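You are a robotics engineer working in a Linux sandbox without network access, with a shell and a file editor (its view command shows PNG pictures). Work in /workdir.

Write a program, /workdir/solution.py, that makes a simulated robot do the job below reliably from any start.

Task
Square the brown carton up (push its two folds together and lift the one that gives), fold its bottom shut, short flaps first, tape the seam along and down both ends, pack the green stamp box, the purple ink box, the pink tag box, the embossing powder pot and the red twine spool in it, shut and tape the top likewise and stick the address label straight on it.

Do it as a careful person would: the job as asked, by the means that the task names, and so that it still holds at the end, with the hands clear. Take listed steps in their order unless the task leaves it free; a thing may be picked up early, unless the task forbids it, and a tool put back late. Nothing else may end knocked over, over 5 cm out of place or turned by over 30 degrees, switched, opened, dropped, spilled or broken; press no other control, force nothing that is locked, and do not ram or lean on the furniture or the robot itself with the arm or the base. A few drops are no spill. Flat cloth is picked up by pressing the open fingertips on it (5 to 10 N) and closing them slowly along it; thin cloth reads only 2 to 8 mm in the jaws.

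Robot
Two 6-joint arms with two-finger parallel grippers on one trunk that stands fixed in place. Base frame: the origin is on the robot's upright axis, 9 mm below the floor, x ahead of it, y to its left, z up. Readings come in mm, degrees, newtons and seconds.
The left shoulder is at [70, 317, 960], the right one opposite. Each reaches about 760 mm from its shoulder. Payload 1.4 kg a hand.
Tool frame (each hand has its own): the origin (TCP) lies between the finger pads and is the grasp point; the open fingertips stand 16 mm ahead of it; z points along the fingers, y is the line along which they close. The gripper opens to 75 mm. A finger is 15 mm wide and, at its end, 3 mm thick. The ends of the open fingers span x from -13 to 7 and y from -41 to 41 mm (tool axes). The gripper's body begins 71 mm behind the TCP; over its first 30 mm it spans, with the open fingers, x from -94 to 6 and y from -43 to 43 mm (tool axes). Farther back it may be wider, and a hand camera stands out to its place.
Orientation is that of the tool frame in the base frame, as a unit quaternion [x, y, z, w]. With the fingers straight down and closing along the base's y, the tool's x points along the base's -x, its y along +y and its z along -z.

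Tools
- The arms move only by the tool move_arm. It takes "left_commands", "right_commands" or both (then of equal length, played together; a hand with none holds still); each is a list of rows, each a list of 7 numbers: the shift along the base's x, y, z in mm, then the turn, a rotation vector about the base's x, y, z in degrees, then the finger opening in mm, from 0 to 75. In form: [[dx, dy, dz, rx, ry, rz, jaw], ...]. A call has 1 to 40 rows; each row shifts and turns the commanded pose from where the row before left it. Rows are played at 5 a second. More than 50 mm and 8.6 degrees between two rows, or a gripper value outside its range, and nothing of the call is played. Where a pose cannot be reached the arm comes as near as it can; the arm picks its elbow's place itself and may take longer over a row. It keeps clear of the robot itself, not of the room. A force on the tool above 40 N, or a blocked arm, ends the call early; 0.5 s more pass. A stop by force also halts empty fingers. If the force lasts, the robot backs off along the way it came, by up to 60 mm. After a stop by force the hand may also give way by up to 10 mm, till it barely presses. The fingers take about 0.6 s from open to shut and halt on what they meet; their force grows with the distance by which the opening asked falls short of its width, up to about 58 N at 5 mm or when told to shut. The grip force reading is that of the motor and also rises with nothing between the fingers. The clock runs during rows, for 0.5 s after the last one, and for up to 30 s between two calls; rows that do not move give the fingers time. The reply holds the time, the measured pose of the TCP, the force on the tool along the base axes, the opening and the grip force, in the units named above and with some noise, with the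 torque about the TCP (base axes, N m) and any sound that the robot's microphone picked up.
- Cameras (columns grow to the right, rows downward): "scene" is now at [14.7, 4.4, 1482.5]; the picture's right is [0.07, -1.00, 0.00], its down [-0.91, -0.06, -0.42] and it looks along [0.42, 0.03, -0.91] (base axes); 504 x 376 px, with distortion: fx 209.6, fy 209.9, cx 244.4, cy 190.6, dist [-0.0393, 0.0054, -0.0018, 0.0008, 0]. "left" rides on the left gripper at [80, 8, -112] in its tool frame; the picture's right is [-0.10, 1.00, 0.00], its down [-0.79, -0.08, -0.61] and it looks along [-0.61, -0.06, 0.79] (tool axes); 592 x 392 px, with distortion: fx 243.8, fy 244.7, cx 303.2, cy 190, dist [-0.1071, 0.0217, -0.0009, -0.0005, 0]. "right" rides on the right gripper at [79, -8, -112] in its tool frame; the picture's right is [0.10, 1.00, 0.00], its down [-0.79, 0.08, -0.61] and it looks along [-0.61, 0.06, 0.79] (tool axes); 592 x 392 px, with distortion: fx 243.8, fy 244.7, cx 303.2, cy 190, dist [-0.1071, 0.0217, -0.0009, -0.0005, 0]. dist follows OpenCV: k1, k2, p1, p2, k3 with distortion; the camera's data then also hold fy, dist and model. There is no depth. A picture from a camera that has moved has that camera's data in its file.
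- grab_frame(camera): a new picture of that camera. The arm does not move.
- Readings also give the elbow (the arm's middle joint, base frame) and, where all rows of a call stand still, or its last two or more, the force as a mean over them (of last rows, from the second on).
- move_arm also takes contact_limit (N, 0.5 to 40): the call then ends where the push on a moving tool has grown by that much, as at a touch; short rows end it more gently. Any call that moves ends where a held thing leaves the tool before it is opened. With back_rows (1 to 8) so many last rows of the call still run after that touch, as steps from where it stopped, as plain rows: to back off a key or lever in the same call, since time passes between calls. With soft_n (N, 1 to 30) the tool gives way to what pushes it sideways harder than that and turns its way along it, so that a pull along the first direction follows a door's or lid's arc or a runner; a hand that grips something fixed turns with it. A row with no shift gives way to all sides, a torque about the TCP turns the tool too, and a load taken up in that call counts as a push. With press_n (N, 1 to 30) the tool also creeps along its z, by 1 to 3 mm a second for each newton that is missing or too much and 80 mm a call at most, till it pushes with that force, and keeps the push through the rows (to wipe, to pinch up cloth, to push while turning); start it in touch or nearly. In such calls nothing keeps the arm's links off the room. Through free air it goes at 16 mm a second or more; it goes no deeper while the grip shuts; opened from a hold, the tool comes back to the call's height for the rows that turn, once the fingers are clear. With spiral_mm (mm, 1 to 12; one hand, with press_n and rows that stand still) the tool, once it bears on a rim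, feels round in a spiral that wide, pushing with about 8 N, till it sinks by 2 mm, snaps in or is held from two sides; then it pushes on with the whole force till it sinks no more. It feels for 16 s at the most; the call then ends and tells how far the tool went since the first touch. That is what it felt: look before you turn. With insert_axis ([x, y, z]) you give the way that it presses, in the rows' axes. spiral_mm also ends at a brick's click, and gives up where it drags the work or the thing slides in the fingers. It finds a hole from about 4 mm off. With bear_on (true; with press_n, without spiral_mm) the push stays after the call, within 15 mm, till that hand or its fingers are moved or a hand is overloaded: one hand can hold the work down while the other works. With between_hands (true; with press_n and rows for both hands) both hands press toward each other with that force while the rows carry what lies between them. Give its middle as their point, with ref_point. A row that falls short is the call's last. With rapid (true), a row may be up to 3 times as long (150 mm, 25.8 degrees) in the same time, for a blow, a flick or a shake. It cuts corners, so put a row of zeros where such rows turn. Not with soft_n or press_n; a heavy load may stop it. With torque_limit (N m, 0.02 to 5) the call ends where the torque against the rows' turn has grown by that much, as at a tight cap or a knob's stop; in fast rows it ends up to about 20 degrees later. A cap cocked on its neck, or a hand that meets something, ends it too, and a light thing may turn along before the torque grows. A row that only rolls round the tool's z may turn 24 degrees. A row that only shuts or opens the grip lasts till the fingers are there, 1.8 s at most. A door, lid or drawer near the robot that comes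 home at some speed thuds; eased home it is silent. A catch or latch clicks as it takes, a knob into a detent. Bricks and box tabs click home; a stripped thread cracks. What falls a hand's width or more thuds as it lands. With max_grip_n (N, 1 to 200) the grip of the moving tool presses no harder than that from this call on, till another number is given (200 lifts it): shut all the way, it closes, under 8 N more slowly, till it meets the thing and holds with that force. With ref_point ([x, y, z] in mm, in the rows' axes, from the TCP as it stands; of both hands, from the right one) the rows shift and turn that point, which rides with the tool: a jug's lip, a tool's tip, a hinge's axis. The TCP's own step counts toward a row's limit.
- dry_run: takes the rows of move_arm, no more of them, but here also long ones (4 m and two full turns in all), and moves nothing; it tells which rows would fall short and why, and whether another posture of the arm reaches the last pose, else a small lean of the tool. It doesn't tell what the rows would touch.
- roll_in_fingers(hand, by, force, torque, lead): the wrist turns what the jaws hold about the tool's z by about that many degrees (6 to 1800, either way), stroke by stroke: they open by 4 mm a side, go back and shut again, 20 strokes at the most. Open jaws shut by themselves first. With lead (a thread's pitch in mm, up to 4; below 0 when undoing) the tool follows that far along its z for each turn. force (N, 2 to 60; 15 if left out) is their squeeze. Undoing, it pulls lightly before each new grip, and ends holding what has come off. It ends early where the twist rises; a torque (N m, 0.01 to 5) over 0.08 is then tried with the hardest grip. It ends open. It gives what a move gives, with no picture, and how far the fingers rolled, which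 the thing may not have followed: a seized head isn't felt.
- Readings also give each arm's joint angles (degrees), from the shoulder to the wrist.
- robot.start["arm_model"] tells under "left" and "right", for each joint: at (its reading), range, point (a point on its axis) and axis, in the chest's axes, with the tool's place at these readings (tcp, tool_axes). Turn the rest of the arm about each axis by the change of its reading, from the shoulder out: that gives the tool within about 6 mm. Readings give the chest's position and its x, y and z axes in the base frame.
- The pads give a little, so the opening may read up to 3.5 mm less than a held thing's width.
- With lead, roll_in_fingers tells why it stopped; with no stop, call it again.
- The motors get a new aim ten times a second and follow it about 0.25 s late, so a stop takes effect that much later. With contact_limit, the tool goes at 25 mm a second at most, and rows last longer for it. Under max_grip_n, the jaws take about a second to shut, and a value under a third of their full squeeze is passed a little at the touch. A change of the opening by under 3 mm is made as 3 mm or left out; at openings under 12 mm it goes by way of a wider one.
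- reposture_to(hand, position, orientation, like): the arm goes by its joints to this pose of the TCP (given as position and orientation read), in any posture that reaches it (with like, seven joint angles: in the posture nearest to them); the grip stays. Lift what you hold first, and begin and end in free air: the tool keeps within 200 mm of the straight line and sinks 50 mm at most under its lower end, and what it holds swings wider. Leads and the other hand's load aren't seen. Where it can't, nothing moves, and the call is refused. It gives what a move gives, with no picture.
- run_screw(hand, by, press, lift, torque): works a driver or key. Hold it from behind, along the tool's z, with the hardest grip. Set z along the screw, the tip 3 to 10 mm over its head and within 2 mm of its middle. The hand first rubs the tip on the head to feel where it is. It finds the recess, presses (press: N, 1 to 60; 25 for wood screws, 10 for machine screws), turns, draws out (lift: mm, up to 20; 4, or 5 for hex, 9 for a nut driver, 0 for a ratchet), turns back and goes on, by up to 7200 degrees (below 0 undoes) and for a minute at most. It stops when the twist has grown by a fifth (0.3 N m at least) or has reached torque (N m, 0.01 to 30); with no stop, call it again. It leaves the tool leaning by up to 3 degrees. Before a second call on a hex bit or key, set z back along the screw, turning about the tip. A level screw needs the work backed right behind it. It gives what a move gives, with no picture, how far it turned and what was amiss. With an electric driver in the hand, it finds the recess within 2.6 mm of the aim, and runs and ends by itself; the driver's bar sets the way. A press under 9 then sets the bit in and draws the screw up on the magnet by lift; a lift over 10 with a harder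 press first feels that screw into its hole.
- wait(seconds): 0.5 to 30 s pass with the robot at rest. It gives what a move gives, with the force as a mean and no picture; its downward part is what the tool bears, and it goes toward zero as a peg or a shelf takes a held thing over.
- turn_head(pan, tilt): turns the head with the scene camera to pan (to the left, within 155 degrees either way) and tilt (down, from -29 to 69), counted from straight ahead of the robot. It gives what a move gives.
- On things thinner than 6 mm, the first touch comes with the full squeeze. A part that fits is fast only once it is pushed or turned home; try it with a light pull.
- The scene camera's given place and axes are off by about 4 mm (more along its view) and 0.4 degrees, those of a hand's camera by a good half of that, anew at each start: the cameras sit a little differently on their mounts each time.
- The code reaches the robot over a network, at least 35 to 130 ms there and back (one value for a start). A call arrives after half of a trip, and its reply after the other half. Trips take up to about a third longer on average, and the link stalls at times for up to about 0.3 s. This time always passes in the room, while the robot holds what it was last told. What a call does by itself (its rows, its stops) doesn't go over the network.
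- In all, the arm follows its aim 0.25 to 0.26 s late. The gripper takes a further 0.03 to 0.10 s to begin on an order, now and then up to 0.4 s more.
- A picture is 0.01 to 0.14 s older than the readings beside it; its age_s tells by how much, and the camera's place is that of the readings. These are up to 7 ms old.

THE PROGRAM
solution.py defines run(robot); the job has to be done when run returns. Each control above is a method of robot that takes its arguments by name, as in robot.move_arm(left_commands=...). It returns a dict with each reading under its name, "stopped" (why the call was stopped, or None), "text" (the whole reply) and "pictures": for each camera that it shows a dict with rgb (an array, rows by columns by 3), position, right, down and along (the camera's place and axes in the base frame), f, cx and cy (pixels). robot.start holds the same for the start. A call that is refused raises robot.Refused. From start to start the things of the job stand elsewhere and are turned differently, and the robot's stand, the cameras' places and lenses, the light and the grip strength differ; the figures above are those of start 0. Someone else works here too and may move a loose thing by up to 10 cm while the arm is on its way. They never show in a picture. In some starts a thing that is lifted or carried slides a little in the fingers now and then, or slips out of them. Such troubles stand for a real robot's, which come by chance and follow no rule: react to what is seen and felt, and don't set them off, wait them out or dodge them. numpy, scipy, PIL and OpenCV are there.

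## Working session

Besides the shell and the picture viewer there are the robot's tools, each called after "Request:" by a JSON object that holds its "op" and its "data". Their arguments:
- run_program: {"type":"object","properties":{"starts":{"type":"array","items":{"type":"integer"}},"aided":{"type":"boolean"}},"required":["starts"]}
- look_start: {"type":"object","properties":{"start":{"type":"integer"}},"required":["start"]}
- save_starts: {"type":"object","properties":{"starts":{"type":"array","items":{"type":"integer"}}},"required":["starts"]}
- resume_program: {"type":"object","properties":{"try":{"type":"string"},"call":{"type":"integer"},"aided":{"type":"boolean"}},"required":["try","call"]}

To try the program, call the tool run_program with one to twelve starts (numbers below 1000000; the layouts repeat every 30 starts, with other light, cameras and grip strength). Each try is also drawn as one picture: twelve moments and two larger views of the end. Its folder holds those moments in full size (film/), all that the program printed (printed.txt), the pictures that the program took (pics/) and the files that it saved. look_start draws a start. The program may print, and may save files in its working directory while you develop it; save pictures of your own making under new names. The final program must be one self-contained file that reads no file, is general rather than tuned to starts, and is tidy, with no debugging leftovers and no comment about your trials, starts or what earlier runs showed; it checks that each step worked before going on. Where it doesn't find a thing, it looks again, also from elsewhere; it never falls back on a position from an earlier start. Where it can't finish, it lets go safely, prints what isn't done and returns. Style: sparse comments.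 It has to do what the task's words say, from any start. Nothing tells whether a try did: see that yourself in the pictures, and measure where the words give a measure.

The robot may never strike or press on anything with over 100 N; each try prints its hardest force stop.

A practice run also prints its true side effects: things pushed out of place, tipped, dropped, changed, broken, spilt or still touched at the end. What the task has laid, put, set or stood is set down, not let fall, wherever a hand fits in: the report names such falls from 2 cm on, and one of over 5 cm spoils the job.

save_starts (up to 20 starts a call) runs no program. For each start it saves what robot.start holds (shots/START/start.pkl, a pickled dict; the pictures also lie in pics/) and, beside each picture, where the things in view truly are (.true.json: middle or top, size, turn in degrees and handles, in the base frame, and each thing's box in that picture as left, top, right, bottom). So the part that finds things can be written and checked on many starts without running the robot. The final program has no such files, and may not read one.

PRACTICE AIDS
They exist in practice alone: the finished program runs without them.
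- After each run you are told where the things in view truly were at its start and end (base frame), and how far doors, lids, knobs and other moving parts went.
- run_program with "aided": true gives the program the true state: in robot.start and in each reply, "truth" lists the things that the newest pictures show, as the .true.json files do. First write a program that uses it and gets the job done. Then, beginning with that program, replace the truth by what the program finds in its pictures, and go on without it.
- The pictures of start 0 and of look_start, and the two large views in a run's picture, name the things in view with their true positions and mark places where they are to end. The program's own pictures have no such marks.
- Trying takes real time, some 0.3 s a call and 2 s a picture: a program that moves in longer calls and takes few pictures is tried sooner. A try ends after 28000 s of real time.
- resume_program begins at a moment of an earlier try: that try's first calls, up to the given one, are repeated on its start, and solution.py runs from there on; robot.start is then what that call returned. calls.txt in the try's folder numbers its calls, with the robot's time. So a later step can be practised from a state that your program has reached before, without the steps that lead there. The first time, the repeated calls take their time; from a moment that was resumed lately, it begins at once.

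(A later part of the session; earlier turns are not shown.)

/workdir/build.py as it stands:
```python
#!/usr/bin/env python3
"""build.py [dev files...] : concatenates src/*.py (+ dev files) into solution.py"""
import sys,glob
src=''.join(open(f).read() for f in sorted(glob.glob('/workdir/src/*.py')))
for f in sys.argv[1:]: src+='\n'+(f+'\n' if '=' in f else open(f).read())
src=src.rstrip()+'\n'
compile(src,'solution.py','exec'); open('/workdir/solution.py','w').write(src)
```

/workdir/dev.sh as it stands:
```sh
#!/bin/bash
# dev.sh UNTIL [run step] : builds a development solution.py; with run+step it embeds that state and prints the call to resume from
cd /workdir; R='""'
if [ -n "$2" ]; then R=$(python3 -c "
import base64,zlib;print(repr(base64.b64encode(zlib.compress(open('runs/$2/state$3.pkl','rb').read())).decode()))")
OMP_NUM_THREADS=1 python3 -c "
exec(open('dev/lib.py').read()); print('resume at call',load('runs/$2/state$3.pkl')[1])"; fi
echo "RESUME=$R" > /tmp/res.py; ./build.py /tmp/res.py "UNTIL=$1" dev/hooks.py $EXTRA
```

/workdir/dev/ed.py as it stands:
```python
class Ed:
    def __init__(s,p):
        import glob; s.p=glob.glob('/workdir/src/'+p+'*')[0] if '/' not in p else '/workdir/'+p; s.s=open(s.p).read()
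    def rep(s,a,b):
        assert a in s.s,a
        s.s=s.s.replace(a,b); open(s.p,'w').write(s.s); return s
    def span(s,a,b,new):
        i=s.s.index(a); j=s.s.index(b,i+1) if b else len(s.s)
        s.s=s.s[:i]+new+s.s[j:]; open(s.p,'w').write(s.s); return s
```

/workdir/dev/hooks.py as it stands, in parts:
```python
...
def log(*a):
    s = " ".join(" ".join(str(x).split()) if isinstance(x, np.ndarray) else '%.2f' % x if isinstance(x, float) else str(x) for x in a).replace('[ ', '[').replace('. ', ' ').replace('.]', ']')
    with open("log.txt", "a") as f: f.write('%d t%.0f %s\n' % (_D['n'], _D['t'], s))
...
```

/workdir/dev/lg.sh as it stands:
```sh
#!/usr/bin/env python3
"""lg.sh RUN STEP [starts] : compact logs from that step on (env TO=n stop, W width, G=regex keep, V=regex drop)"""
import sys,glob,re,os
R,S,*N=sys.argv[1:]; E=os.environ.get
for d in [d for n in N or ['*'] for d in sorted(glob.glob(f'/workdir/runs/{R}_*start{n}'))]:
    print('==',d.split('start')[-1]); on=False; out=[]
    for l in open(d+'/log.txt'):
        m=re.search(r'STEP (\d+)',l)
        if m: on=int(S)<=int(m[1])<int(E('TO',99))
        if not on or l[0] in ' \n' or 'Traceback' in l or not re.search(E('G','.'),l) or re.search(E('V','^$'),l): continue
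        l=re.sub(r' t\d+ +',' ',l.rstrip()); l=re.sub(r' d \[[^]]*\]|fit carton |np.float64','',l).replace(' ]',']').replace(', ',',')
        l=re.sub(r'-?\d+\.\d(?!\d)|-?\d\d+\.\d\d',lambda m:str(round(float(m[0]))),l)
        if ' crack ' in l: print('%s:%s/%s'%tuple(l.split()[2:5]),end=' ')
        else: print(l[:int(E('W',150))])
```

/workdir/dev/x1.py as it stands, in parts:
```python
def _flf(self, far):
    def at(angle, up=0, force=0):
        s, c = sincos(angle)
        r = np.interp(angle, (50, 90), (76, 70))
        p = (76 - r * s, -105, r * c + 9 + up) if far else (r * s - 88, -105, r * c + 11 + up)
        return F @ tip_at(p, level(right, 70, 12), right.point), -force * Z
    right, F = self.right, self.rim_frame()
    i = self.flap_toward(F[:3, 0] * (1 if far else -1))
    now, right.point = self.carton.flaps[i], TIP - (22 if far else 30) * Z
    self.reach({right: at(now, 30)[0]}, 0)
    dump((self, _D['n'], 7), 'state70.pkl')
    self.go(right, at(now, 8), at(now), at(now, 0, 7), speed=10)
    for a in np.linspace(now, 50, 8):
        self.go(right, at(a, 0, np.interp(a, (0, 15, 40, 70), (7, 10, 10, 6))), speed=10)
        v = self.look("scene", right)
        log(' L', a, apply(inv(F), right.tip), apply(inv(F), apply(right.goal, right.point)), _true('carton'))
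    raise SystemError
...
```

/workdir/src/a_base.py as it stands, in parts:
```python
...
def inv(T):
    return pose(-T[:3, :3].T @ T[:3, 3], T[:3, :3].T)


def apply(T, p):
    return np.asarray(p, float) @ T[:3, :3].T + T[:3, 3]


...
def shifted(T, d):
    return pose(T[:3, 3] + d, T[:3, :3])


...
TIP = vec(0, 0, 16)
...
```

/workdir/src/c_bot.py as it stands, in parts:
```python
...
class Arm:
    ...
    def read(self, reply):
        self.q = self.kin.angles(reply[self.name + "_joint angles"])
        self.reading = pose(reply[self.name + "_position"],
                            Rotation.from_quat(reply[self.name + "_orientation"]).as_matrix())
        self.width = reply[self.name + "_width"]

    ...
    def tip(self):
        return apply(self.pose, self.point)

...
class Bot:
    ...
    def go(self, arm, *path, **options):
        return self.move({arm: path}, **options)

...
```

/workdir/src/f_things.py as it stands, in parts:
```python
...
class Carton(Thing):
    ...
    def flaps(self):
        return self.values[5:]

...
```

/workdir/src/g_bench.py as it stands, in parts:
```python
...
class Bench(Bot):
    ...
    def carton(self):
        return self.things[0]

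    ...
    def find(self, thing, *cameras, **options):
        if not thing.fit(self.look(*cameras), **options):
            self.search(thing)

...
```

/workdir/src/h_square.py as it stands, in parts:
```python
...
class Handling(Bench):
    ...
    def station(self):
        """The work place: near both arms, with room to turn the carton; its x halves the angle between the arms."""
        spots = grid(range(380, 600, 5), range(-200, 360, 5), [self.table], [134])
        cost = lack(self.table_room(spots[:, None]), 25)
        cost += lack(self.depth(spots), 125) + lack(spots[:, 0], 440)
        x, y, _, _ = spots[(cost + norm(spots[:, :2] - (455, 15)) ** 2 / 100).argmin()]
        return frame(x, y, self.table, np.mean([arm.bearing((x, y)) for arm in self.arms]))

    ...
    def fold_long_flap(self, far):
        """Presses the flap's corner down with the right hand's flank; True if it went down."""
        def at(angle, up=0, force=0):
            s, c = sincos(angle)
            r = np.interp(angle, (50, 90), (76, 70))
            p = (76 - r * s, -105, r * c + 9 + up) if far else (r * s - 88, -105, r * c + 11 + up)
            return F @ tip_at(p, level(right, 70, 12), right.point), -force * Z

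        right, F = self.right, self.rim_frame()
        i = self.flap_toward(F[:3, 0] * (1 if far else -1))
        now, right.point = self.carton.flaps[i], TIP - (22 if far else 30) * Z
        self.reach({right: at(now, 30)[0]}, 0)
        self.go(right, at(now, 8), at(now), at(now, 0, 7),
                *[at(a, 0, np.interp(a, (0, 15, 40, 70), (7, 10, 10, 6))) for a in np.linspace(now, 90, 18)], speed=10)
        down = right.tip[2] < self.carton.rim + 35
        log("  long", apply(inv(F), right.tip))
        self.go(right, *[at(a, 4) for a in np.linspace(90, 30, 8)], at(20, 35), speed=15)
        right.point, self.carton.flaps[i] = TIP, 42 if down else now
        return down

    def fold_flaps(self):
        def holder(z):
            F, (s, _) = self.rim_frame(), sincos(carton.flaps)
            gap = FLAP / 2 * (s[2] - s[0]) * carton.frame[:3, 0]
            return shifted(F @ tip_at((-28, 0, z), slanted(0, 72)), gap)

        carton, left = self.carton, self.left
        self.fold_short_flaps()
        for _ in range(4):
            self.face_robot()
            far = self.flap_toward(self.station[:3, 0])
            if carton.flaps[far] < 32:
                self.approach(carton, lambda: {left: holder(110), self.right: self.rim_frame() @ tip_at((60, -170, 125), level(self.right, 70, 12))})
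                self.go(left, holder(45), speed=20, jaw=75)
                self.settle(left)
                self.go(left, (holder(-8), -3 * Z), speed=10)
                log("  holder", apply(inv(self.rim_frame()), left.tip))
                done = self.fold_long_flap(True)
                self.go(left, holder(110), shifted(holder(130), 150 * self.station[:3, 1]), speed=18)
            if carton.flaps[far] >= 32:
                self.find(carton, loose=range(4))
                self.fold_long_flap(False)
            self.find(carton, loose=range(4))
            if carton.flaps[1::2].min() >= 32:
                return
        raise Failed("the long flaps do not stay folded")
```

Request:
{"op": "resume_program", "data": {"try": "063_start29", "call": 406, "aided": true}}

```text
start 29: the program ran to its end; ended at 861 s after 65 calls; force stops 0; side effects: carton left top is still touched; carton right top is still touched; picture: runs/065_start29/film.png
truly, at the start (base frame, mm): brown carton middle [390.0, 239.0, 741.0], turned -60.0 degrees; green stamp box middle [318.0, 425.0, 760.0], turned -174.0 degrees; brown carton inside top [351.0, 216.0, 818.0], turned -60.0 degrees; purple ink box middle [309.0, 513.0, 758.0], turned -174.0 degrees; pink tag box middle [300.0, 602.0, 756.0], turned -174.0 degrees; embossing powder pot middle [232.0, 459.0, 764.0], turned -174.0 degrees; red twine spool middle [223.0, 553.0, 765.0], turned -174.0 degrees; address label middle [513.0, -282.0, 814.0], turned -62.0 degrees; brown carton back bottom flap middle [389.0, 65.0, 750.0], turned to 0.0 degrees (shut 90.0, open 0.0); brown carton front bottom flap middle [313.0, 194.0, 741.0], turned to 0.0 degrees (shut 90.0, open 0.0); brown carton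 left bottom flap middle [301.0, 222.0, 748.0], turned to 0.0 degrees (shut 90.0, open 0.0); brown carton back wall middle [465.0, 110.0, 750.0], turned to 178.0 degrees (shut 90.0, open 0.0); order goods board middle [273.0, 513.0, 744.0], turned -174.0 degrees; brown carton left wall middle [374.0, 265.0, 748.0], turned to 2.0 degrees (shut 90.0, open 0.0); brown carton left top flap middle [448.0, 308.0, 748.0], turned to 0.0 degrees (shut 90.0, open 0.0); red tape gun middle [476.0, -116.0, 768.0], turned 16.0 degrees
truly, at the end (base frame, mm): brown carton middle [374.0, 95.0, 792.0], turned 100.0 degrees; green stamp box middle [442.0, 98.0, 760.0], turned -82.0 degrees; brown carton inside top [450.0, 108.0, 747.0], turned 100.0 degrees; purple ink box middle [489.0, 153.0, 759.0], turned 100.0 degrees; pink tag box middle [502.0, 74.0, 757.0], turned -81.0 degrees; embossing powder pot middle [453.0, 34.0, 766.0], turned -81.0 degrees; red twine spool middle [428.0, 169.0, 767.0], turned 100.0 degrees; address label middle [513.0, -282.0, 814.0], turned -62.0 degrees; brown carton left top flap middle [461.0, 40.0, 833.0], turned to 98.1 degrees (shut 90.0, open 0.0); brown carton front top flap middle [369.0, 94.0, 880.0], turned to -6.9 degrees (shut 90.0, open 0.0); brown carton left wall middle [467.0, 2.0, 792.0], turned to 89.8 degrees (shut 90.0, open 0.0); brown carton right top flap middle [438.0, 176.0, 833.0], turned to 98.1 degrees (shut 90.0, open 0.0); brown carton left bottom flap middle [461.0, 40.0, 745.0], turned to 89.7 degrees (shut 90.0, open 0.0); brown carton back top flap middle [525.0, 121.0, 881.0], turned to 0.2 degrees (shut 90.0, open 0.0); brown carton right wall middle [432.0, 213.0, 792.0], turned to 89.8 degrees (shut 90.0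, open 0.0); brown carton back wall middle [525.0, 121.0, 792.0], turned to 90.2 degrees (shut 90.0, open 0.0)
truly, parts that move: brown carton back bottom flap turns from 90 (shut) to 0 (open) degrees: 0 at the start, 0 to 0 on the way, 0 at the end; brown carton front bottom flap turns from 90 (shut) to 0 (open) degrees: 0 at the start, 0 to 90 on the way, 90 at the end; brown carton left bottom flap turns from 90 (shut) to 0 (open) degrees: 0 at the start, 0 to 89.7 on the way, 89.7 at the end; brown carton back wall turns from 90 (shut) to 0 (open) degrees: 178 at the start, 90.2 to 178 on the way, 90.2 at the end; brown carton left wall turns from 90 (shut) to 0 (open) degrees: 2 at the start, 2 to 89.8 on the way, 89.8 at the end; brown carton left top flap turns from 90 (shut) to 0 (open) degrees: 0 at the start, -46.6 to 98.2 on the way, 98.1 at the end; brown carton front top flap turns from 90 (shut) to 0 (open) degrees: -0.1 at the start, -20.7 to -0.1 on the way, -6.9 at the end; brown carton back top flap turns from 90 (shut) to 0 (open) degrees: 3.4 at the start, -12.1 to 14.1 on the way, 0.2 at the end
FAILED 7 471 SystemError()
```

```bash
cd /workdir && W=190 dev/lg.sh 065 7 | tail -12; ls runs/065_start29/pics | tail -18 | tr '\n' ' '
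```

```text
437 ok 0.73 [439 111 734 100 0 66 -5 67 -4] [450,108,747] 100 FT=-6 LT=69 RT=68
441 ok 0.78 [440 111 732 100 0 67 -6 67 -3] [450,108,747] 100 FT=-6 LT=69 RT=68
445 holder [-30 2 -12]
450 L -3.18 [78 -106 79] [80 -105 85] [450,108,747] 100 FT=-6 LT=98 RT=98
453 L 4.42 [71 -105 79] [70 -105 85] [450,108,747] 100 BT=3 FT=-6 LT=98 RT=98
456 L 12 [64 -106 79] [60 -105 83] [450,108,747] 100 BT=8 FT=-6 LT=98 RT=98
459 L 20 [56 -106 78] [50 -105 81] [450,108,747] 100 BT=13 FT=-6 LT=98 RT=98
462 L 27 [50 -106 77] [41 -105 77] [450,108,747] 100 BT=14 FT=-6 LT=98 RT=98
465 L 35 [31 -109 53] [33 -105 71] [450,108,747] 100 FT=-6 LT=98 RT=98
468 L 42 [13 -110 19] [25 -105 65] [450,108,747] 100 FB=90 FT=-6 LT=98 RT=98
471 L 50 [7 -110 13] [18 -105 58] [450,108,747] 100 FB=90 FT=-6 LT=98 RT=98
SystemError
505_right.json 505_right.png 507_scene.json 507_scene.png 508_right.json 508_right.png 510_scene.json 510_scene.png 511_right.json 511_right.png 513_scene.json 513_scene.png 514_right.json 514_right.png 516_scene.json 516_scene.png 517_right.json 517_right.png 
```

```bash
cd /workdir && python3 -c "
import cv2,numpy as np
d='runs/065_start29/pics/'
a=[cv2.imread(d+f) for f in ('505_right.png','508_right.png','511_right.png')]
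s=cv2.imread(d+'507_scene.png')[90:220,130:326]; s=cv2.resize(s,(592,392),interpolation=cv2.INTER_CUBIC)
cv2.imwrite('v/m.png',np.vstack([np.hstack(a[:2]),np.hstack([a[2],s])]))"
```

```text
(no output)
```

View /workdir/v/m.png

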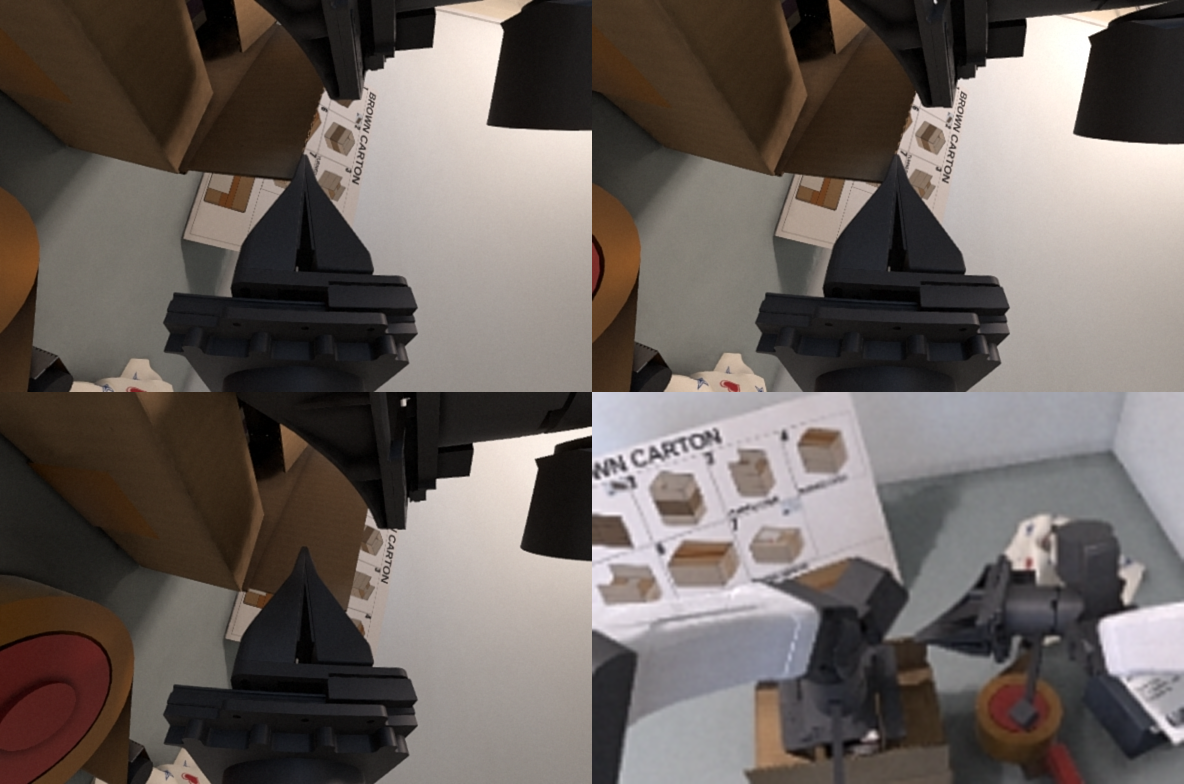

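```bash
cd /workdir && cat > /tmp/e.py <<'E'
exec(open('/workdir/dev/ed.py').read())
Ed('h_').span("        self.go(right, at(now, 8), at(now), at(now, 0, 7),","    def fold_flaps",'''        self.go(right, at(now, 8), at(now), at(now, 0, 10),
                *[at(a, 0, np.interp(a, (0, 12, 25, 42, 70), (11, 15, 15, 11.5, 6.5))) for a in np.linspace(now, 90, 18)], speed=10)
        down = right.tip[2] < self.carton.rim + 35
        log("  long", apply(inv(F), right.tip))
        self.go(right, *[at(a, 4) for a in np.linspace(90, 30, 8)], at(20, 35), speed=15)
        right.point, self.carton.flaps[i] = TIP, 42 if down else now

''').rep('''"""Presses the flap's corner down with the right hand's flank; True if it went down."""''','''"""Presses the flap's corner down with the right hand's flank."""''').span("                done = self.fold_long_flap(True)","            if carton.flaps[1::2].min() >= 32",'''                self.fold_long_flap(True)
                self.go(left, holder(110), shifted(holder(130), 150 * self.station[:3, 1]), speed=18)
                self.find(carton, loose=range(4))
            if carton.flaps[far] >= 32:
                self.fold_long_flap(False)
                self.find(carton, loose=range(4))
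''')
E
python3 /tmp/e.py; ./dev.sh 3 063_start29 3
```

```text
resume at call 97
```

```bash
cd /workdir && ./dev.sh 9
```

```text
(no output)
```

Request:
{"op": "run_program", "data": {"starts": [29,39,40,41,42,43,44,45], "aided": true}}

```text
start 29: the program ran to its end; ended at 1110 s after 572 calls; force stops 0; side effects: none; picture: runs/066_start29/film.png
truly, at the start (base frame, mm): brown carton middle [390.0, 239.0, 741.0], turned -60.0 degrees; green stamp box middle [318.0, 425.0, 760.0], turned -174.0 degrees; brown carton inside top [351.0, 216.0, 818.0], turned -60.0 degrees; purple ink box middle [309.0, 513.0, 758.0], turned -174.0 degrees; pink tag box middle [300.0, 602.0, 756.0], turned -174.0 degrees; embossing powder pot middle [232.0, 459.0, 764.0], turned -174.0 degrees; red twine spool middle [223.0, 553.0, 765.0], turned -174.0 degrees; address label middle [513.0, -282.0, 814.0], turned -62.0 degrees; brown carton back bottom flap middle [389.0, 65.0, 750.0], turned to 0.0 degrees (shut 90.0, open 0.0); brown carton front bottom flap middle [313.0, 194.0, 741.0], turned to 0.0 degrees (shut 90.0, open 0.0); brown carton left bottom flap middle [301.0, 222.0, 748.0], turned to 0.0 degrees (shut 90.0, open 0.0); brown carton back wall middle [465.0, 110.0, 750.0], turned to 178.0 degrees (shut 90.0, open 0.0); order goods board middle [273.0, 513.0, 744.0], turned -174.0 degrees; brown carton left wall middle [374.0, 265.0, 748.0], turned to 2.0 degrees (shut 90.0, open 0.0); brown carton left top flap middle [448.0, 308.0, 748.0], turned to 0.0 degrees (shut 90.0, open 0.0); red tape gun middle [476.0, -116.0, 768.0], turned 16.0 degrees
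truly, at the end (base frame, mm): brown carton middle [500.0, 52.0, 792.0], turned -136.0 degrees; address label middle [469.0, 84.0, 844.0], turned -46.0 degrees; brown carton back top flap middle [419.0, 135.0, 842.0], turned to 90.1 degrees (shut 90.0, open 0.0); brown carton right top flap middle [397.0, 60.0, 839.0], turned to 89.8 degrees (shut 90.0, open 0.0)
truly, parts that move: brown carton back bottom flap turns from 90 (shut) to 0 (open) degrees: 0 at the start, -1.5 to 90.5 on the way, 89.9 at the end; brown carton front bottom flap turns from 90 (shut) to 0 (open) degrees: 0 at the start, -1.5 to 90.3 on the way, 90 at the end; brown carton left bottom flap turns from 90 (shut) to 0 (open) degrees: 0 at the start, 0 to 98.4 on the way, 89.7 at the end; brown carton back wall turns from 90 (shut) to 0 (open) degrees: 178 at the start, 45 to 178 on the way, 90.3 at the end; brown carton left wall turns from 90 (shut) to 0 (open) degrees: 2 at the start, 2 to 108.5 on the way, 89.7 at the end; brown carton left top flap turns from 90 (shut) to 0 (open) degrees: 0 at the start, -95.3 to 97 on the way, 89.8 at the end; brown carton front top flap turns from 90 (shut) to 0 (open) degrees: 0 at the start, -0.3 to 90.3 on the way, 90.1 at the end; brown carton back top flap turns from 90 (shut) to 0 (open) degrees: 0 at the start, -1.3 to 90.8 on the way, 90.1 at the end
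reached 10 572 1109.6

start 39: the program ran to its end; ended at 1108 s after 565 calls; force stops 0; side effects: none; picture: runs/066_start39/film.png
truly, at the start (base frame, mm): brown carton middle [471.0, 28.0, 735.0], turned -91.0 degrees; green stamp box middle [448.0, 426.0, 754.0], turned -21.0 degrees; brown carton inside top [426.0, 29.0, 812.0], turned -91.0 degrees; purple ink box middle [417.0, 343.0, 752.0], turned -21.0 degrees; pink tag box middle [385.0, 259.0, 750.0], turned -21.0 degrees; embossing powder pot middle [510.0, 358.0, 758.0], turned -21.0 degrees; red twine spool middle [477.0, 269.0, 759.0], turned -21.0 degrees; address label middle [432.0, -469.0, 809.0], turned -102.0 degrees; brown carton back bottom flap middle [379.0, -120.0, 744.0], turned to 0.0 degrees (shut 90.0, open 0.0); brown carton front bottom flap middle [382.0, 30.0, 735.0], turned to 0.0 degrees (shut 90.0, open 0.0); brown carton left bottom flap middle [386.0, 60.0, 742.0], turned to 0.0 degrees (shut 90.0, open 0.0); brown carton back wall middle [468.0, -121.0, 744.0], turned to 178.0 degrees (shut 90.0, open 0.0); brown carton left wall middle [471.0, 59.0, 742.0], turned to 2.0 degrees (shut 90.0, open 0.0); red tape gun middle [393.0, -287.0, 762.0], turned -11.0 degrees; brown carton back top flap middle [556.0, -123.0, 744.0], turned to 0.0 degrees (shut 90.0, open 0.0); brown carton front top flap middle [559.0, 27.0, 735.0], turned to 0.0 degrees (shut 90.0, open 0.0)
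truly, at the end (base frame, mm): brown carton middle [518.0, -64.0, 786.0], turned -151.0 degrees; address label middle [494.0, -25.0, 839.0], turned -61.0 degrees
truly, parts that move: brown carton back bottom flap turns from 90 (shut) to 0 (open) degrees: 0 at the start, -1.5 to 90.5 on the way, 89.9 at the end; brown carton front bottom flap turns from 90 (shut) to 0 (open) degrees: 0 at the start, -1.4 to 90.3 on the way, 89.9 at the end; brown carton left bottom flap turns from 90 (shut) to 0 (open) degrees: 0 at the start, 0 to 96.5 on the way, 89.7 at the end; brown carton back wall turns from 90 (shut) to 0 (open) degrees: 178 at the start, 45 to 178 on the way, 90.3 at the end; brown carton left wall turns from 90 (shut) to 0 (open) degrees: 2 at the start, 2 to 135 on the way, 89.7 at the end; brown carton back top flap turns from 90 (shut) to 0 (open) degrees: 0 at the start, -1.4 to 90.8 on the way, 89.8 at the end; brown carton front top flap turns from 90 (shut) to 0 (open) degrees: 0 at the start, -0.5 to 90.2 on the way, 90 at the end; brown carton left top flap turns from 90 (shut) to 0 (open) degrees: 0 at the start, -93.7 to 97.6 on the way, 89.7 at the end
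reached 10 565 1107.0

start 40: the program ran to its end; ended at 1205 s after 620 calls; force stops 0; side effects: none; picture: runs/066_start40/film.png
truly, at the start (base frame, mm): brown carton middle [480.0, 193.0, 751.0], turned -84.0 degrees; green stamp box middle [481.0, 388.0, 771.0], turned 139.0 degrees; brown carton inside top [435.0, 189.0, 828.0], turned -84.0 degrees; purple ink box middle [538.0, 455.0, 769.0], turned 139.0 degrees; pink tag box middle [597.0, 523.0, 767.0], turned 139.0 degrees; embossing powder pot middle [446.0, 474.0, 775.0], turned 139.0 degrees; red twine spool middle [508.0, 545.0, 776.0], turned 139.0 degrees; address label middle [510.0, -332.0, 825.0], turned -94.0 degrees; brown carton back bottom flap middle [406.0, 36.0, 760.0], turned to 0.0 degrees (shut 90.0, open 0.0); brown carton front bottom flap middle [391.0, 185.0, 751.0], turned to 0.0 degrees (shut 90.0, open 0.0); brown carton left bottom flap middle [392.0, 215.0, 758.0], turned to 0.0 degrees (shut 90.0, open 0.0); brown carton back wall middle [494.0, 44.0, 760.0], turned to 178.0 degrees (shut 90.0, open 0.0); brown carton left wall middle [477.0, 223.0, 758.0], turned to 2.0 degrees (shut 90.0, open 0.0); red tape gun middle [470.0, -142.0, 779.0], turned -10.0 degrees; order goods board middle [514.0, 481.0, 755.0], turned 139.0 degrees; brown carton back top flap middle [583.0, 53.0, 760.0], turned to 0.0 degrees (shut 90.0, open 0.0)
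truly, at the end (base frame, mm): brown carton middle [498.0, 3.0, 802.0], turned -145.0 degrees; address label middle [475.0, 39.0, 855.0], turned -54.0 degrees
truly, parts that move: brown carton back bottom flap turns from 90 (shut) to 0 (open) degrees: 0 at the start, -10.4 to 90.5 on the way, 90 at the end; brown carton front bottom flap turns from 90 (shut) to 0 (open) degrees: 0 at the start, -23.7 to 90.3 on the way, 90 at the end; brown carton left bottom flap turns from 90 (shut) to 0 (open) degrees: 0 at the start, 0 to 98.7 on the way, 89.7 at the end; brown carton back wall turns from 90 (shut) to 0 (open) degrees: 178 at the start, 45 to 178 on the way, 90.2 at the end; brown carton left wall turns from 90 (shut) to 0 (open) degrees: 2 at the start, 2 to 109.9 on the way, 89.8 at the end; brown carton back top flap turns from 90 (shut) to 0 (open) degrees: 0 at the start, -1.4 to 90.8 on the way, 90.1 at the end; brown carton left top flap turns from 90 (shut) to 0 (open) degrees: 0 at the start, -99.7 to 98.8 on the way, 89.8 at the end; brown carton front top flap turns from 90 (shut) to 0 (open) degrees: 0 at the start, -0.3 to 90.3 on the way, 90.1 at the end
reached 10 620 1204.5

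start 41: the program ran to its end; ended at 1165 s after 594 calls; force stops 0; side effects: none; picture: runs/066_start41/film.png
truly, at the start (base frame, mm): brown carton middle [447.0, 50.0, 748.0], turned -77.0 degrees; green stamp box middle [427.0, 452.0, 768.0], turned -23.0 degrees; brown carton inside top [404.0, 39.0, 825.0], turned -77.0 degrees; purple ink box middle [393.0, 371.0, 766.0], turned -23.0 degrees; pink tag box middle [358.0, 288.0, 764.0], turned -23.0 degrees; embossing powder pot middle [486.0, 382.0, 772.0], turned -23.0 degrees; red twine spool middle [449.0, 294.0, 773.0], turned -23.0 degrees; address label middle [561.0, -459.0, 822.0], turned -71.0 degrees; brown carton front bottom flap middle [361.0, 29.0, 748.0], turned to 0.0 degrees (shut 90.0, open 0.0); brown carton back bottom flap middle [396.0, -117.0, 758.0], turned to 0.0 degrees (shut 90.0, open 0.0); brown carton left bottom flap middle [358.0, 59.0, 755.0], turned to 0.0 degrees (shut 90.0, open 0.0); brown carton left wall middle [440.0, 79.0, 755.0], turned to 2.0 degrees (shut 90.0, open 0.0); brown carton back wall middle [482.0, -96.0, 758.0], turned to 178.0 degrees (shut 90.0, open 0.0); brown carton left top flap middle [523.0, 99.0, 755.0], turned to 0.0 degrees (shut 90.0, open 0.0); brown carton front top flap middle [534.0, 71.0, 748.0], turned to 0.0 degrees (shut 90.0, open 0.0); order goods board middle [424.0, 354.0, 752.0], turned -23.0 degrees
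truly, at the end (base frame, mm): brown carton middle [492.0, -66.0, 799.0], turned -150.0 degrees; address label middle [472.0, -25.0, 852.0], turned -60.0 degrees; brown carton right top flap middle [394.0, -34.0, 846.0], turned to 89.8 degrees (shut 90.0, open 0.0)
truly, parts that move: brown carton front bottom flap turns from 90 (shut) to 0 (open) degrees: 0 at the start, -1.4 to 90.3 on the way, 89.9 at the end; brown carton back bottom flap turns from 90 (shut) to 0 (open) degrees: 0 at the start, -1.4 to 90.5 on the way, 89.9 at the end; brown carton left bottom flap turns from 90 (shut) to 0 (open) degrees: 0 at the start, 0 to 97.4 on the way, 89.7 at the end; brown carton left wall turns from 90 (shut) to 0 (open) degrees: 2 at the start, 2 to 135 on the way, 89.7 at the end; brown carton back wall turns from 90 (shut) to 0 (open) degrees: 178 at the start, 45 to 178 on the way, 90.3 at the end; brown carton left top flap turns from 90 (shut) to 0 (open) degrees: 0 at the start, -96.5 to 95.2 on the way, 89.8 at the end; brown carton front top flap turns from 90 (shut) to 0 (open) degrees: 0 at the start, -19.2 to 90.3 on the way, 90.2 at the end; brown carton right bottom flap turns from 90 (shut) to 0 (open) degrees: -0 at the start, -0 to 97.3 on the way, 89.7 at the end
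reached 10 594 1164.0

start 42: the program ran to its end; ended at 1233 s after 629 calls; force stops 0; side effects: tape gun is still touched; picture: runs/066_start42/film.png
truly, at the start (base frame, mm): brown carton middle [476.0, 208.0, 732.0], turned -80.0 degrees; green stamp box middle [326.0, 531.0, 751.0], turned 49.0 degrees; brown carton inside top [432.0, 201.0, 809.0], turned -80.0 degrees; purple ink box middle [393.0, 473.0, 749.0], turned 49.0 degrees; pink tag box middle [460.0, 414.0, 747.0], turned 49.0 degrees; embossing powder pot middle [412.0, 565.0, 755.0], turned 49.0 degrees; red twine spool middle [483.0, 503.0, 756.0], turned 49.0 degrees; address label middle [621.0, -284.0, 805.0], turned -74.0 degrees; brown carton back bottom flap middle [414.0, 45.0, 741.0], turned to 0.0 degrees (shut 90.0, open 0.0); brown carton front bottom flap middle [388.0, 193.0, 732.0], turned to 0.0 degrees (shut 90.0, open 0.0); brown carton back wall middle [502.0, 61.0, 741.0], turned to 178.0 degrees (shut 90.0, open 0.0); brown carton left bottom flap middle [387.0, 223.0, 738.0], turned to 0.0 degrees (shut 90.0, open 0.0); order goods board middle [419.0, 498.0, 735.0], turned 49.0 degrees; brown carton left wall middle [471.0, 238.0, 738.0], turned to 2.0 degrees (shut 90.0, open 0.0); red tape gun middle [561.0, -108.0, 759.0], turned 16.0 degrees; brown carton back top flap middle [589.0, 76.0, 741.0], turned to 0.0 degrees (shut 90.0, open 0.0)
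truly, at the end (base frame, mm): brown carton middle [448.0, -67.0, 783.0], turned -112.0 degrees; address label middle [621.0, -284.0, 805.0], turned -74.0 degrees; brown carton left wall middle [416.0, 60.0, 783.0], turned to 89.8 degrees (shut 90.0, open 0.0); brown carton left top flap middle [402.0, 25.0, 830.0], turned to 89.8 degrees (shut 90.0, open 0.0); red tape gun middle [210.0, -170.0, 979.0], turned 49.0 degrees; brown carton front top flap middle [412.0, -53.0, 833.0], turned to 90.1 degrees (shut 90.0, open 0.0); brown carton back top flap middle [340.0, -25.0, 833.0], turned to 89.9 degrees (shut 90.0, open 0.0); brown carton back wall middle [305.0, -11.0, 782.0], turned to 90.2 degrees (shut 90.0, open 0.0); brown carton right top flap middle [351.0, -103.0, 830.0], turned to 89.8 degrees (shut 90.0, open 0.0); brown carton right wall middle [337.0, -138.0, 783.0], turned to 89.8 degrees (shut 90.0, open 0.0); label feeder middle [646.0, -276.0, 768.0], turned -74.0 degrees; carton leaflet middle [860.0, 216.0, 863.0], turned -85.0 degrees; order goods board middle [419.0, 498.0, 735.0], turned 49.0 degrees
truly, parts that move: brown carton back bottom flap turns from 90 (shut) to 0 (open) degrees: 0 at the start, -1.5 to 90.6 on the way, 89.9 at the end; brown carton front bottom flap turns from 90 (shut) to 0 (open) degrees: 0 at the start, -1.4 to 90.3 on the way, 89.9 at the end; brown carton back wall turns from 90 (shut) to 0 (open) degrees: 178 at the start, 45 to 178 on the way, 90.2 at the end; brown carton left bottom flap turns from 90 (shut) to 0 (open) degrees: 0 at the start, 0 to 99.8 on the way, 89.7 at the end; brown carton left wall turns from 90 (shut) to 0 (open) degrees: 2 at the start, 2 to 104.2 on the way, 89.8 at the end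; brown carton back top flap turns from 90 (shut) to 0 (open) degrees: 0 at the start, -0.1 to 90.8 on the way, 89.9 at the end; brown carton left top flap turns from 90 (shut) to 0 (open) degrees: 0 at the start, -97.2 to 97.5 on the way, 89.8 at the end; brown carton right bottom flap turns from 90 (shut) to 0 (open) degrees: -0 at the start, -0 to 100 on the way, 89.7 at the end
FAILED 8 629 Failed('the arm was stopped on its way')

start 43: the program ran to its end; ended at 820 s after 443 calls; force stops 0; side effects: none; picture: runs/066_start43/film.png
truly, at the start (base frame, mm): green stamp box middle [516.0, 579.0, 758.0], turned -13.0 degrees; brown carton inside top [474.0, 161.0, 816.0], turned -77.0 degrees; purple ink box middle [496.0, 493.0, 756.0], turned -13.0 degrees; pink tag box middle [476.0, 406.0, 754.0], turned -13.0 degrees; embossing powder pot middle [586.0, 520.0, 762.0], turned -13.0 degrees; red twine spool middle [565.0, 427.0, 763.0], turned -13.0 degrees; address label middle [623.0, -340.0, 812.0], turned -65.0 degrees; brown carton back bottom flap middle [464.0, 5.0, 748.0], turned to 0.0 degrees (shut 90.0, open 0.0); brown carton right bottom flap middle [474.0, -23.0, 742.0], turned to -0.0 degrees (shut 90.0, open 0.0); brown carton front bottom flap middle [431.0, 151.0, 739.0], turned to 0.0 degrees (shut 90.0, open 0.0); brown carton left bottom flap middle [428.0, 182.0, 745.0], turned to 0.0 degrees (shut 90.0, open 0.0); brown carton back wall middle [550.0, 25.0, 748.0], turned to 178.0 degrees (shut 90.0, open 0.0); brown carton left wall middle [511.0, 200.0, 745.0], turned to 2.0 degrees (shut 90.0, open 0.0); red tape gun middle [584.0, -149.0, 766.0], turned 2.0 degrees; brown carton back top flap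 middle [637.0, 44.0, 748.0], turned to 0.0 degrees (shut 90.0, open 0.0); brown carton front top flap middle [604.0, 190.0, 739.0], turned to 0.0 degrees (shut 90.0, open 0.0)
truly, at the end (base frame, mm): brown carton middle [389.0, 55.0, 790.0], turned 65.0 degrees; green stamp box middle [534.0, 585.0, 758.0], turned -7.0 degrees; brown carton inside top [458.0, 22.0, 745.0], turned 65.0 degrees; purple ink box middle [514.0, 37.0, 757.0], turned -115.0 degrees; pink tag box middle [485.0, -30.0, 755.0], turned 63.0 degrees; embossing powder pot middle [474.0, 79.0, 763.0], turned 37.0 degrees; red twine spool middle [601.0, 430.0, 763.0], turned -12.0 degrees; address label middle [623.0, -340.0, 812.0], turned -65.0 degrees; order goods board middle [559.0, 490.0, 742.0], turned -7.0 degrees; yellow t-shirt middle [756.0, 612.0, 759.0], its own corners (two of the hem, then the upper outer ends) [[736.0, 561.0, 739.0], [697.0, 616.0, 739.0], [720.0, 655.0, 738.0], [835.0, 545.0, 738.0]], the middle of its top edge [744.0, 640.0, 767.0], 28% lying open; brown carton right top flap middle [516.0, 145.0, 862.0], turned to -48.7 degrees (shut 90.0, open 0.0); brown carton right wall middle [504.0, 119.0, 790.0], turned to 89.7 degrees (shut 90.0, open 0.0); brown carton right bottom flap middle [488.0, 84.0, 743.0], turned to 89.7 degrees (shut 90.0, open 0.0); brown carton left top flap middle [400.0, -100.0, 862.0], turned to -47.3 degrees (shut 90.0, open 0.0); brown carton front top flap middle [389.0, 55.0, 878.0], turned to 0.6 degrees (shut 90.0, open 0.0); brown carton front bottom flap middle [423.0, 39.0, 739.0], turned to 90.0 degrees (shut 90.0, open 0.0)
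truly, parts that move: brown carton back bottom flap turns from 90 (shut) to 0 (open) degrees: 0 at the start, -1.5 to 90.6 on the way, 90 at the end; brown carton right bottom flap turns from 90 (shut) to 0 (open) degrees: -0 at the start, -0 to 101.2 on the way, 89.7 at the end; brown carton front bottom flap turns from 90 (shut) to 0 (open) degrees: 0 at the start, -0.9 to 90.3 on the way, 90 at the end; brown carton left bottom flap turns from 90 (shut) to 0 (open) degrees: 0 at the start, 0 to 101.8 on the way, 89.7 at the end; brown carton back wall turns from 90 (shut) to 0 (open) degrees: 178 at the start, 45 to 178 on the way, 90.3 at the end; brown carton left wall turns from 90 (shut) to 0 (open) degrees: 2 at the start, 2 to 110.9 on the way, 89.7 at the end; brown carton back top flap turns from 90 (shut) to 0 (open) degrees: 0 at the start, -1.1 to 1.5 on the way, 0.2 at the end; brown carton front top flap turns from 90 (shut) to 0 (open) degrees: 0 at the start, -0.2 to 5.8 on the way, 0.6 at the end
FAILED 6 443 Failed('the red twine spool cannot be gripped')

start 44: the program ran to its end; ended at 1148 s after 582 calls; force stops 0; side effects: none; picture: runs/066_start44/film.png
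truly, at the start (base frame, mm): brown carton middle [430.0, 125.0, 734.0], turned -66.0 degrees; green stamp box middle [523.0, 412.0, 753.0], turned -81.0 degrees; brown carton inside top [389.0, 107.0, 810.0], turned -66.0 degrees; purple ink box middle [436.0, 398.0, 751.0], turned -81.0 degrees; pink tag box middle [347.0, 384.0, 749.0], turned -81.0 degrees; embossing powder pot middle [494.0, 324.0, 757.0], turned -81.0 degrees; red twine spool middle [400.0, 309.0, 758.0], turned -81.0 degrees; address label middle [448.0, -401.0, 807.0], turned -80.0 degrees; brown carton back bottom flap middle [409.0, -48.0, 743.0], turned to 0.0 degrees (shut 90.0, open 0.0); brown carton front bottom flap middle [349.0, 90.0, 734.0], turned to 0.0 degrees (shut 90.0, open 0.0); brown carton left bottom flap middle [340.0, 119.0, 740.0], turned to 0.0 degrees (shut 90.0, open 0.0); order goods board middle [438.0, 362.0, 737.0], turned -81.0 degrees; brown carton back wall middle [490.0, -12.0, 743.0], turned to 178.0 degrees (shut 90.0, open 0.0); brown carton left wall middle [418.0, 153.0, 740.0], turned to 2.0 degrees (shut 90.0, open 0.0); red tape gun middle [446.0, -212.0, 761.0], turned 9.0 degrees; brown carton left top flap middle [496.0, 187.0, 740.0], turned to 0.0 degrees (shut 90.0, open 0.0)
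truly, at the end (base frame, mm): brown carton middle [505.0, -44.0, 784.0], turned -149.0 degrees; address label middle [482.0, -6.0, 837.0], turned -58.0 degrees
truly, parts that move: brown carton back bottom flap turns from 90 (shut) to 0 (open) degrees: 0 at the start, -2.6 to 90.5 on the way, 89.9 at the end; brown carton front bottom flap turns from 90 (shut) to 0 (open) degrees: 0 at the start, -1.9 to 90.3 on the way, 89.9 at the end; brown carton left bottom flap turns from 90 (shut) to 0 (open) degrees: 0 at the start, 0 to 96.9 on the way, 89.7 at the end; brown carton back wall turns from 90 (shut) to 0 (open) degrees: 178 at the start, 45 to 178 on the way, 90.3 at the end; brown carton left wall turns from 90 (shut) to 0 (open) degrees: 2 at the start, 2 to 110.3 on the way, 89.7 at the end; brown carton left top flap turns from 90 (shut) to 0 (open) degrees: 0 at the start, -95.7 to 96.7 on the way, 89.8 at the end; brown carton front top flap turns from 90 (shut) to 0 (open) degrees: 0 at the start, 0 to 90.3 on the way, 90.1 at the end; brown carton right bottom flap turns from 90 (shut) to 0 (open) degrees: -0 at the start, -0 to 97.6 on the way, 89.7 at the end
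reached 10 582 1147.6

start 45: the program ran to its end; ended at 1127 s after 583 calls; force stops 0; side effects: none; picture: runs/066_start45/film.png
truly, at the start (base frame, mm): brown carton middle [489.0, 58.0, 733.0], turned -95.0 degrees; green stamp box middle [513.0, 416.0, 752.0], turned -1.0 degrees; brown carton inside top [444.0, 62.0, 810.0], turned -95.0 degrees; purple ink box middle [512.0, 328.0, 750.0], turned -1.0 degrees; pink tag box middle [511.0, 238.0, 748.0], turned -1.0 degrees; embossing powder pot middle [595.0, 373.0, 756.0], turned -1.0 degrees; red twine spool middle [593.0, 278.0, 757.0], turned -1.0 degrees; address label middle [493.0, -458.0, 806.0], turned -85.0 degrees; brown carton back bottom flap middle [386.0, -83.0, 742.0], turned to 0.0 degrees (shut 90.0, open 0.0); brown carton front bottom flap middle [400.0, 66.0, 733.0], turned to 0.0 degrees (shut 90.0, open 0.0); brown carton back wall middle [475.0, -91.0, 742.0], turned to 178.0 degrees (shut 90.0, open 0.0); brown carton left bottom flap middle [407.0, 96.0, 739.0], turned to 0.0 degrees (shut 90.0, open 0.0); brown carton left wall middle [492.0, 88.0, 739.0], turned to 2.0 degrees (shut 90.0, open 0.0); brown carton back top flap middle [563.0, -100.0, 742.0], turned to 0.0 degrees (shut 90.0, open 0.0); red tape gun middle [500.0, -259.0, 760.0], turned -10.0 degrees; brown carton front top flap middle [577.0, 49.0, 733.0], turned to 0.0 degrees (shut 90.0, open 0.0)
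truly, at the end (base frame, mm): brown carton middle [511.0, -65.0, 784.0], turned -149.0 degrees; address label middle [486.0, -26.0, 836.0], turned -58.0 degrees
truly, parts that move: brown carton back bottom flap turns from 90 (shut) to 0 (open) degrees: 0 at the start, -1.5 to 90.6 on the way, 89.9 at the end; brown carton front bottom flap turns from 90 (shut) to 0 (open) degrees: 0 at the start, -1.5 to 90.3 on the way, 89.9 at the end; brown carton back wall turns from 90 (shut) to 0 (open) degrees: 178 at the start, 45 to 178 on the way, 90.3 at the end; brown carton left bottom flap turns from 90 (shut) to 0 (open) degrees: 0 at the start, 0 to 99.7 on the way, 89.7 at the end; brown carton left wall turns from 90 (shut) to 0 (open) degrees: 2 at the start, 2 to 110.3 on the way, 89.7 at the end; brown carton back top flap turns from 90 (shut) to 0 (open) degrees: 0 at the start, -1.3 to 90.7 on the way, 89.8 at the end; brown carton front top flap turns from 90 (shut) to 0 (open) degrees: 0 at the start, 0 to 90.3 on the way, 90.1 at the end; brown carton left top flap turns from 90 (shut) to 0 (open) degrees: 0 at the start, -91.5 to 96.1 on the way, 89.8 at the end
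reached 10 583 1125.9
```

```bash
cd /workdir; G="TROUBLE|NO |stopped|FORCE|short|spread|would|far as" W=170 dev/lg.sh 066 0
```

```text
== 29
100 short [-7 75 44] [-3 -75 46] 150
263 NO 0.17 [440 110 736 100 0 0 0 0 0] BB=90 FB=90
263 NO 0.08 [480 117 736 -78 -1 89 83 89 78] BB=90 FB=90
375 fit red twine spool NO 0.16 [383 29 743 61] [([385,29,767],-118)]
396 short [-9 62 35] [-4 -54 46] 117
== 39
100 short [-5 75 44] [-3 -76 43] 151
389 short [-8 58 39] [-4 -59 44] 117
== 40
110 spread [-89 -2 56] [86 3 52]
119 short [-8 75 43] [-3 -80 45] 154
441 short [-10 58 40] [-6 -56 42] 114
== 41
100 short [-8 74 44] [-2 -73 45] 148
162 NO 0.44 [452 16 744 28 1 89 89 89 89] [458,9,918] -150 BB=90 FB=90 FT=2
314 fit purple ink box NO 0.23 [456 -79 751 59] [([456,-78,767],59)]
389 spread [-90 -3 54] [85 4 52]
407 short [-8 53 43] [-8 -59 39] 112
462 !! {'stopped': 'stopped in row 8 (right hand): the held thing left the tool; the commanded pose is now the measured one','stopped in row 8 (right hand)': 'the held th
462 TROUBLE the tape gun slipped out of the fingers
== 42
110 short [-8 73 45] [-3 -76 44] 149
378 fit red twine spool NO 0.13 [395 -12 734 64] [([394,-5,757],18)]
401 short [-9 58 35] [-6 -56 42] 114
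559 TROUBLE the tape does not stick
571 NO 0.24 [389 2 726 -170 1 89 89 89 89] BT=90 FT=90
575 !! {'right hand out of reach,approached as far as the arm can': "row 23 (row 23: the arm would meet the robot's body; short by 32 mm and 5 degrees)"}
576 !! {'right hand out of reach,approached as far as the arm can': 'row 6 (row 6: joint 4 at its end (1 is at the shoulder); short by 5 mm and 2 degrees)'}
577 !! {'right hand out of reach,approached as far as the arm can': "row 4 (row 4: the arm would meet the robot's body; short by 11 mm and 2 degrees)"}
578 NO 0.23 [389 2 726 -170 1 89 89 89 89] BT=89 FT=90
580 !! {'right hand out of reach,approached as far as the arm can': "row 5 (row 5: the arm would meet the robot's body; short by 7 mm and 1 degrees)"}
582 !! {'right hand out of reach,approached as far as the arm can': "row 3 (row 3: the arm would meet the robot's body; short by 6 mm and 1 degrees)"}
583 !! {'right hand out of reach,approached as far as the arm can': "row 3 (row 3: the arm would meet the robot's body; short by 5 mm and 1 degrees)"}
584 !! {'right hand out of reach,approached as far as the arm can': "row 1 (row 1: the arm would meet the robot's body; short by 7 mm and 2 degrees)"}
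585 NO 0.25 [389 2 726 -170 1 89 89 89 89] BT=89 FT=90
587 !! {'right hand out of reach,approached as far as the arm can': "row 1 (row 1: the arm would meet the robot's body; short by 9 mm and 2 degrees)"}
589 !! {'right hand out of reach,approached as far as the arm can': "row 2 (row 2: the arm would meet the robot's body; short by 4 mm and 1 degrees)"}
590 !! {'right hand out of reach,approached as far as the arm can': "row 2 (row 2: the arm would meet the robot's body; short by 5 mm and 1 degrees)"}
591 !! {'right hand out of reach,approached as far as the arm can': "row 1 (row 1: the arm would meet the robot's body; short by 7 mm and 2 degrees)"}
592 !! {'right hand out of reach,approached as far as the arm can': "row 1 (row 1: the arm would meet the robot's body; short by 6 mm and 2 degrees)"}
593 !! {'right hand out of reach,approached as far as the arm can': "row 2 (row 2: the arm would meet the robot's body; short by 6 mm and 1 degrees)"}
594 !! {'right hand out of reach,approached as far as the arm can': "row 1 (row 1: the arm would meet the robot's body; short by 9 mm and 3 degrees)"}
595 !! {'stopped': 'stopped in row 9 (left hand): the arm was blocked; the commanded pose is now the measured one','right hand out of reach,approached as far as the arm c
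600 TROUBLE the tape does not stick
611 !! {'right hand out of reach,approached as far as the arm can': 'row 1 (row 1: joint 4 at its end (1 is at the shoulder); short by 8 mm and 2 degrees)'}
612 !! {'right hand out of reach,approached as far as the arm can': 'row 1 (row 1: joint 4 at its end (1 is at the shoulder); short by 27 mm and 6 degrees)'}
613 !! {'right hand out of reach,approached as far as the arm can': 'row 1 (row 1: joint 4 at its end (1 is at the shoulder); short by 20 mm and 5 degrees)'}
614 !! {'right hand out of reach,approached as far as the arm can': "row 9 (row 9: the arm would meet the robot's body; short by 15 mm and 4 degrees)"}
616 !! {'right hand out of reach,approached as far as the arm can': "row 7 (row 7: the arm would meet the robot's body; short by 16 mm and 1 degrees)"}
616 TROUBLE the arm was stopped on its way
626 !! {'right hand out of reach,approached as far as the arm can': 'row 4 (row 4: joint 4 at its end (1 is at the shoulder); short by 8 mm and 2 degrees)'}
627 !! {'right hand out of reach,approached as far as the arm can': "row 9 (row 9: the arm would meet the robot's body; short by 23 mm and 4 degrees)"}
629 !! {'right hand out of reach,approached as far as the arm can': "row 8 (row 8: the arm would meet the robot's body; short by 7 mm and 3 degrees)"}
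629 TROUBLE the arm was stopped on its way
<run_path>.Failed: the arm was stopped on its way
== 43
110 short [-8 74 45] [-1 -75 44] 150
378 fit red twine spool NO 0.17 [567 421 741 -13] [([565,427,763],-13)]
392 TROUBLE the red twine spool cannot be gripped
395 fit red twine spool NO 0.16 [567 422 740 -13] [([565,423,763],-13)]
409 TROUBLE the red twine spool cannot be gripped
412 fit red twine spool NO 0.17 [567 418 740 -13] [([567,421,763],-7)]
426 TROUBLE the red twine spool cannot be gripped
429 fit red twine spool NO 0.17 [569 416 740 -13] [([578,423,763],-5)]
443 TROUBLE the red twine spool cannot be gripped
== 44
110 short [-6 77 46] [-2 -76 43] 153
172 NO 0.44 [454 27 732 30 0 89 89 89 89] [457,16,903] -151 BB=90 FB=90 FT=2
273 NO 0.12 [455 25 732 92 0 0 0 0 0] BB=90 FB=90
273 NO 0.08 [496 26 732 -87 0 89 83 89 84] BB=90 FB=90
280 NO 0.14 [496 26 732 -87 0 89 83 89 84] BB=90
385 fit red twine spool NO 0.17 [401 -51 739 57] [([402,-51,759],55)]
406 short [-10 64 33] [-3 -54 43] 118
== 45
100 short [-7 74 44] [-3 -73 45] 147
353 fit red twine spool NO 0.18 [584 284 736 0] [([593,278,757],-1)]
396 short [-9 57 39] [-3 -54 47] 112
451 !! {'stopped': 'stopped in row 8 (right hand): the held thing left the tool; the commanded pose is now the measured one','stopped in row 8 (right hand)': 'the held th
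451 TROUBLE the tape gun slipped out of the fingers
```

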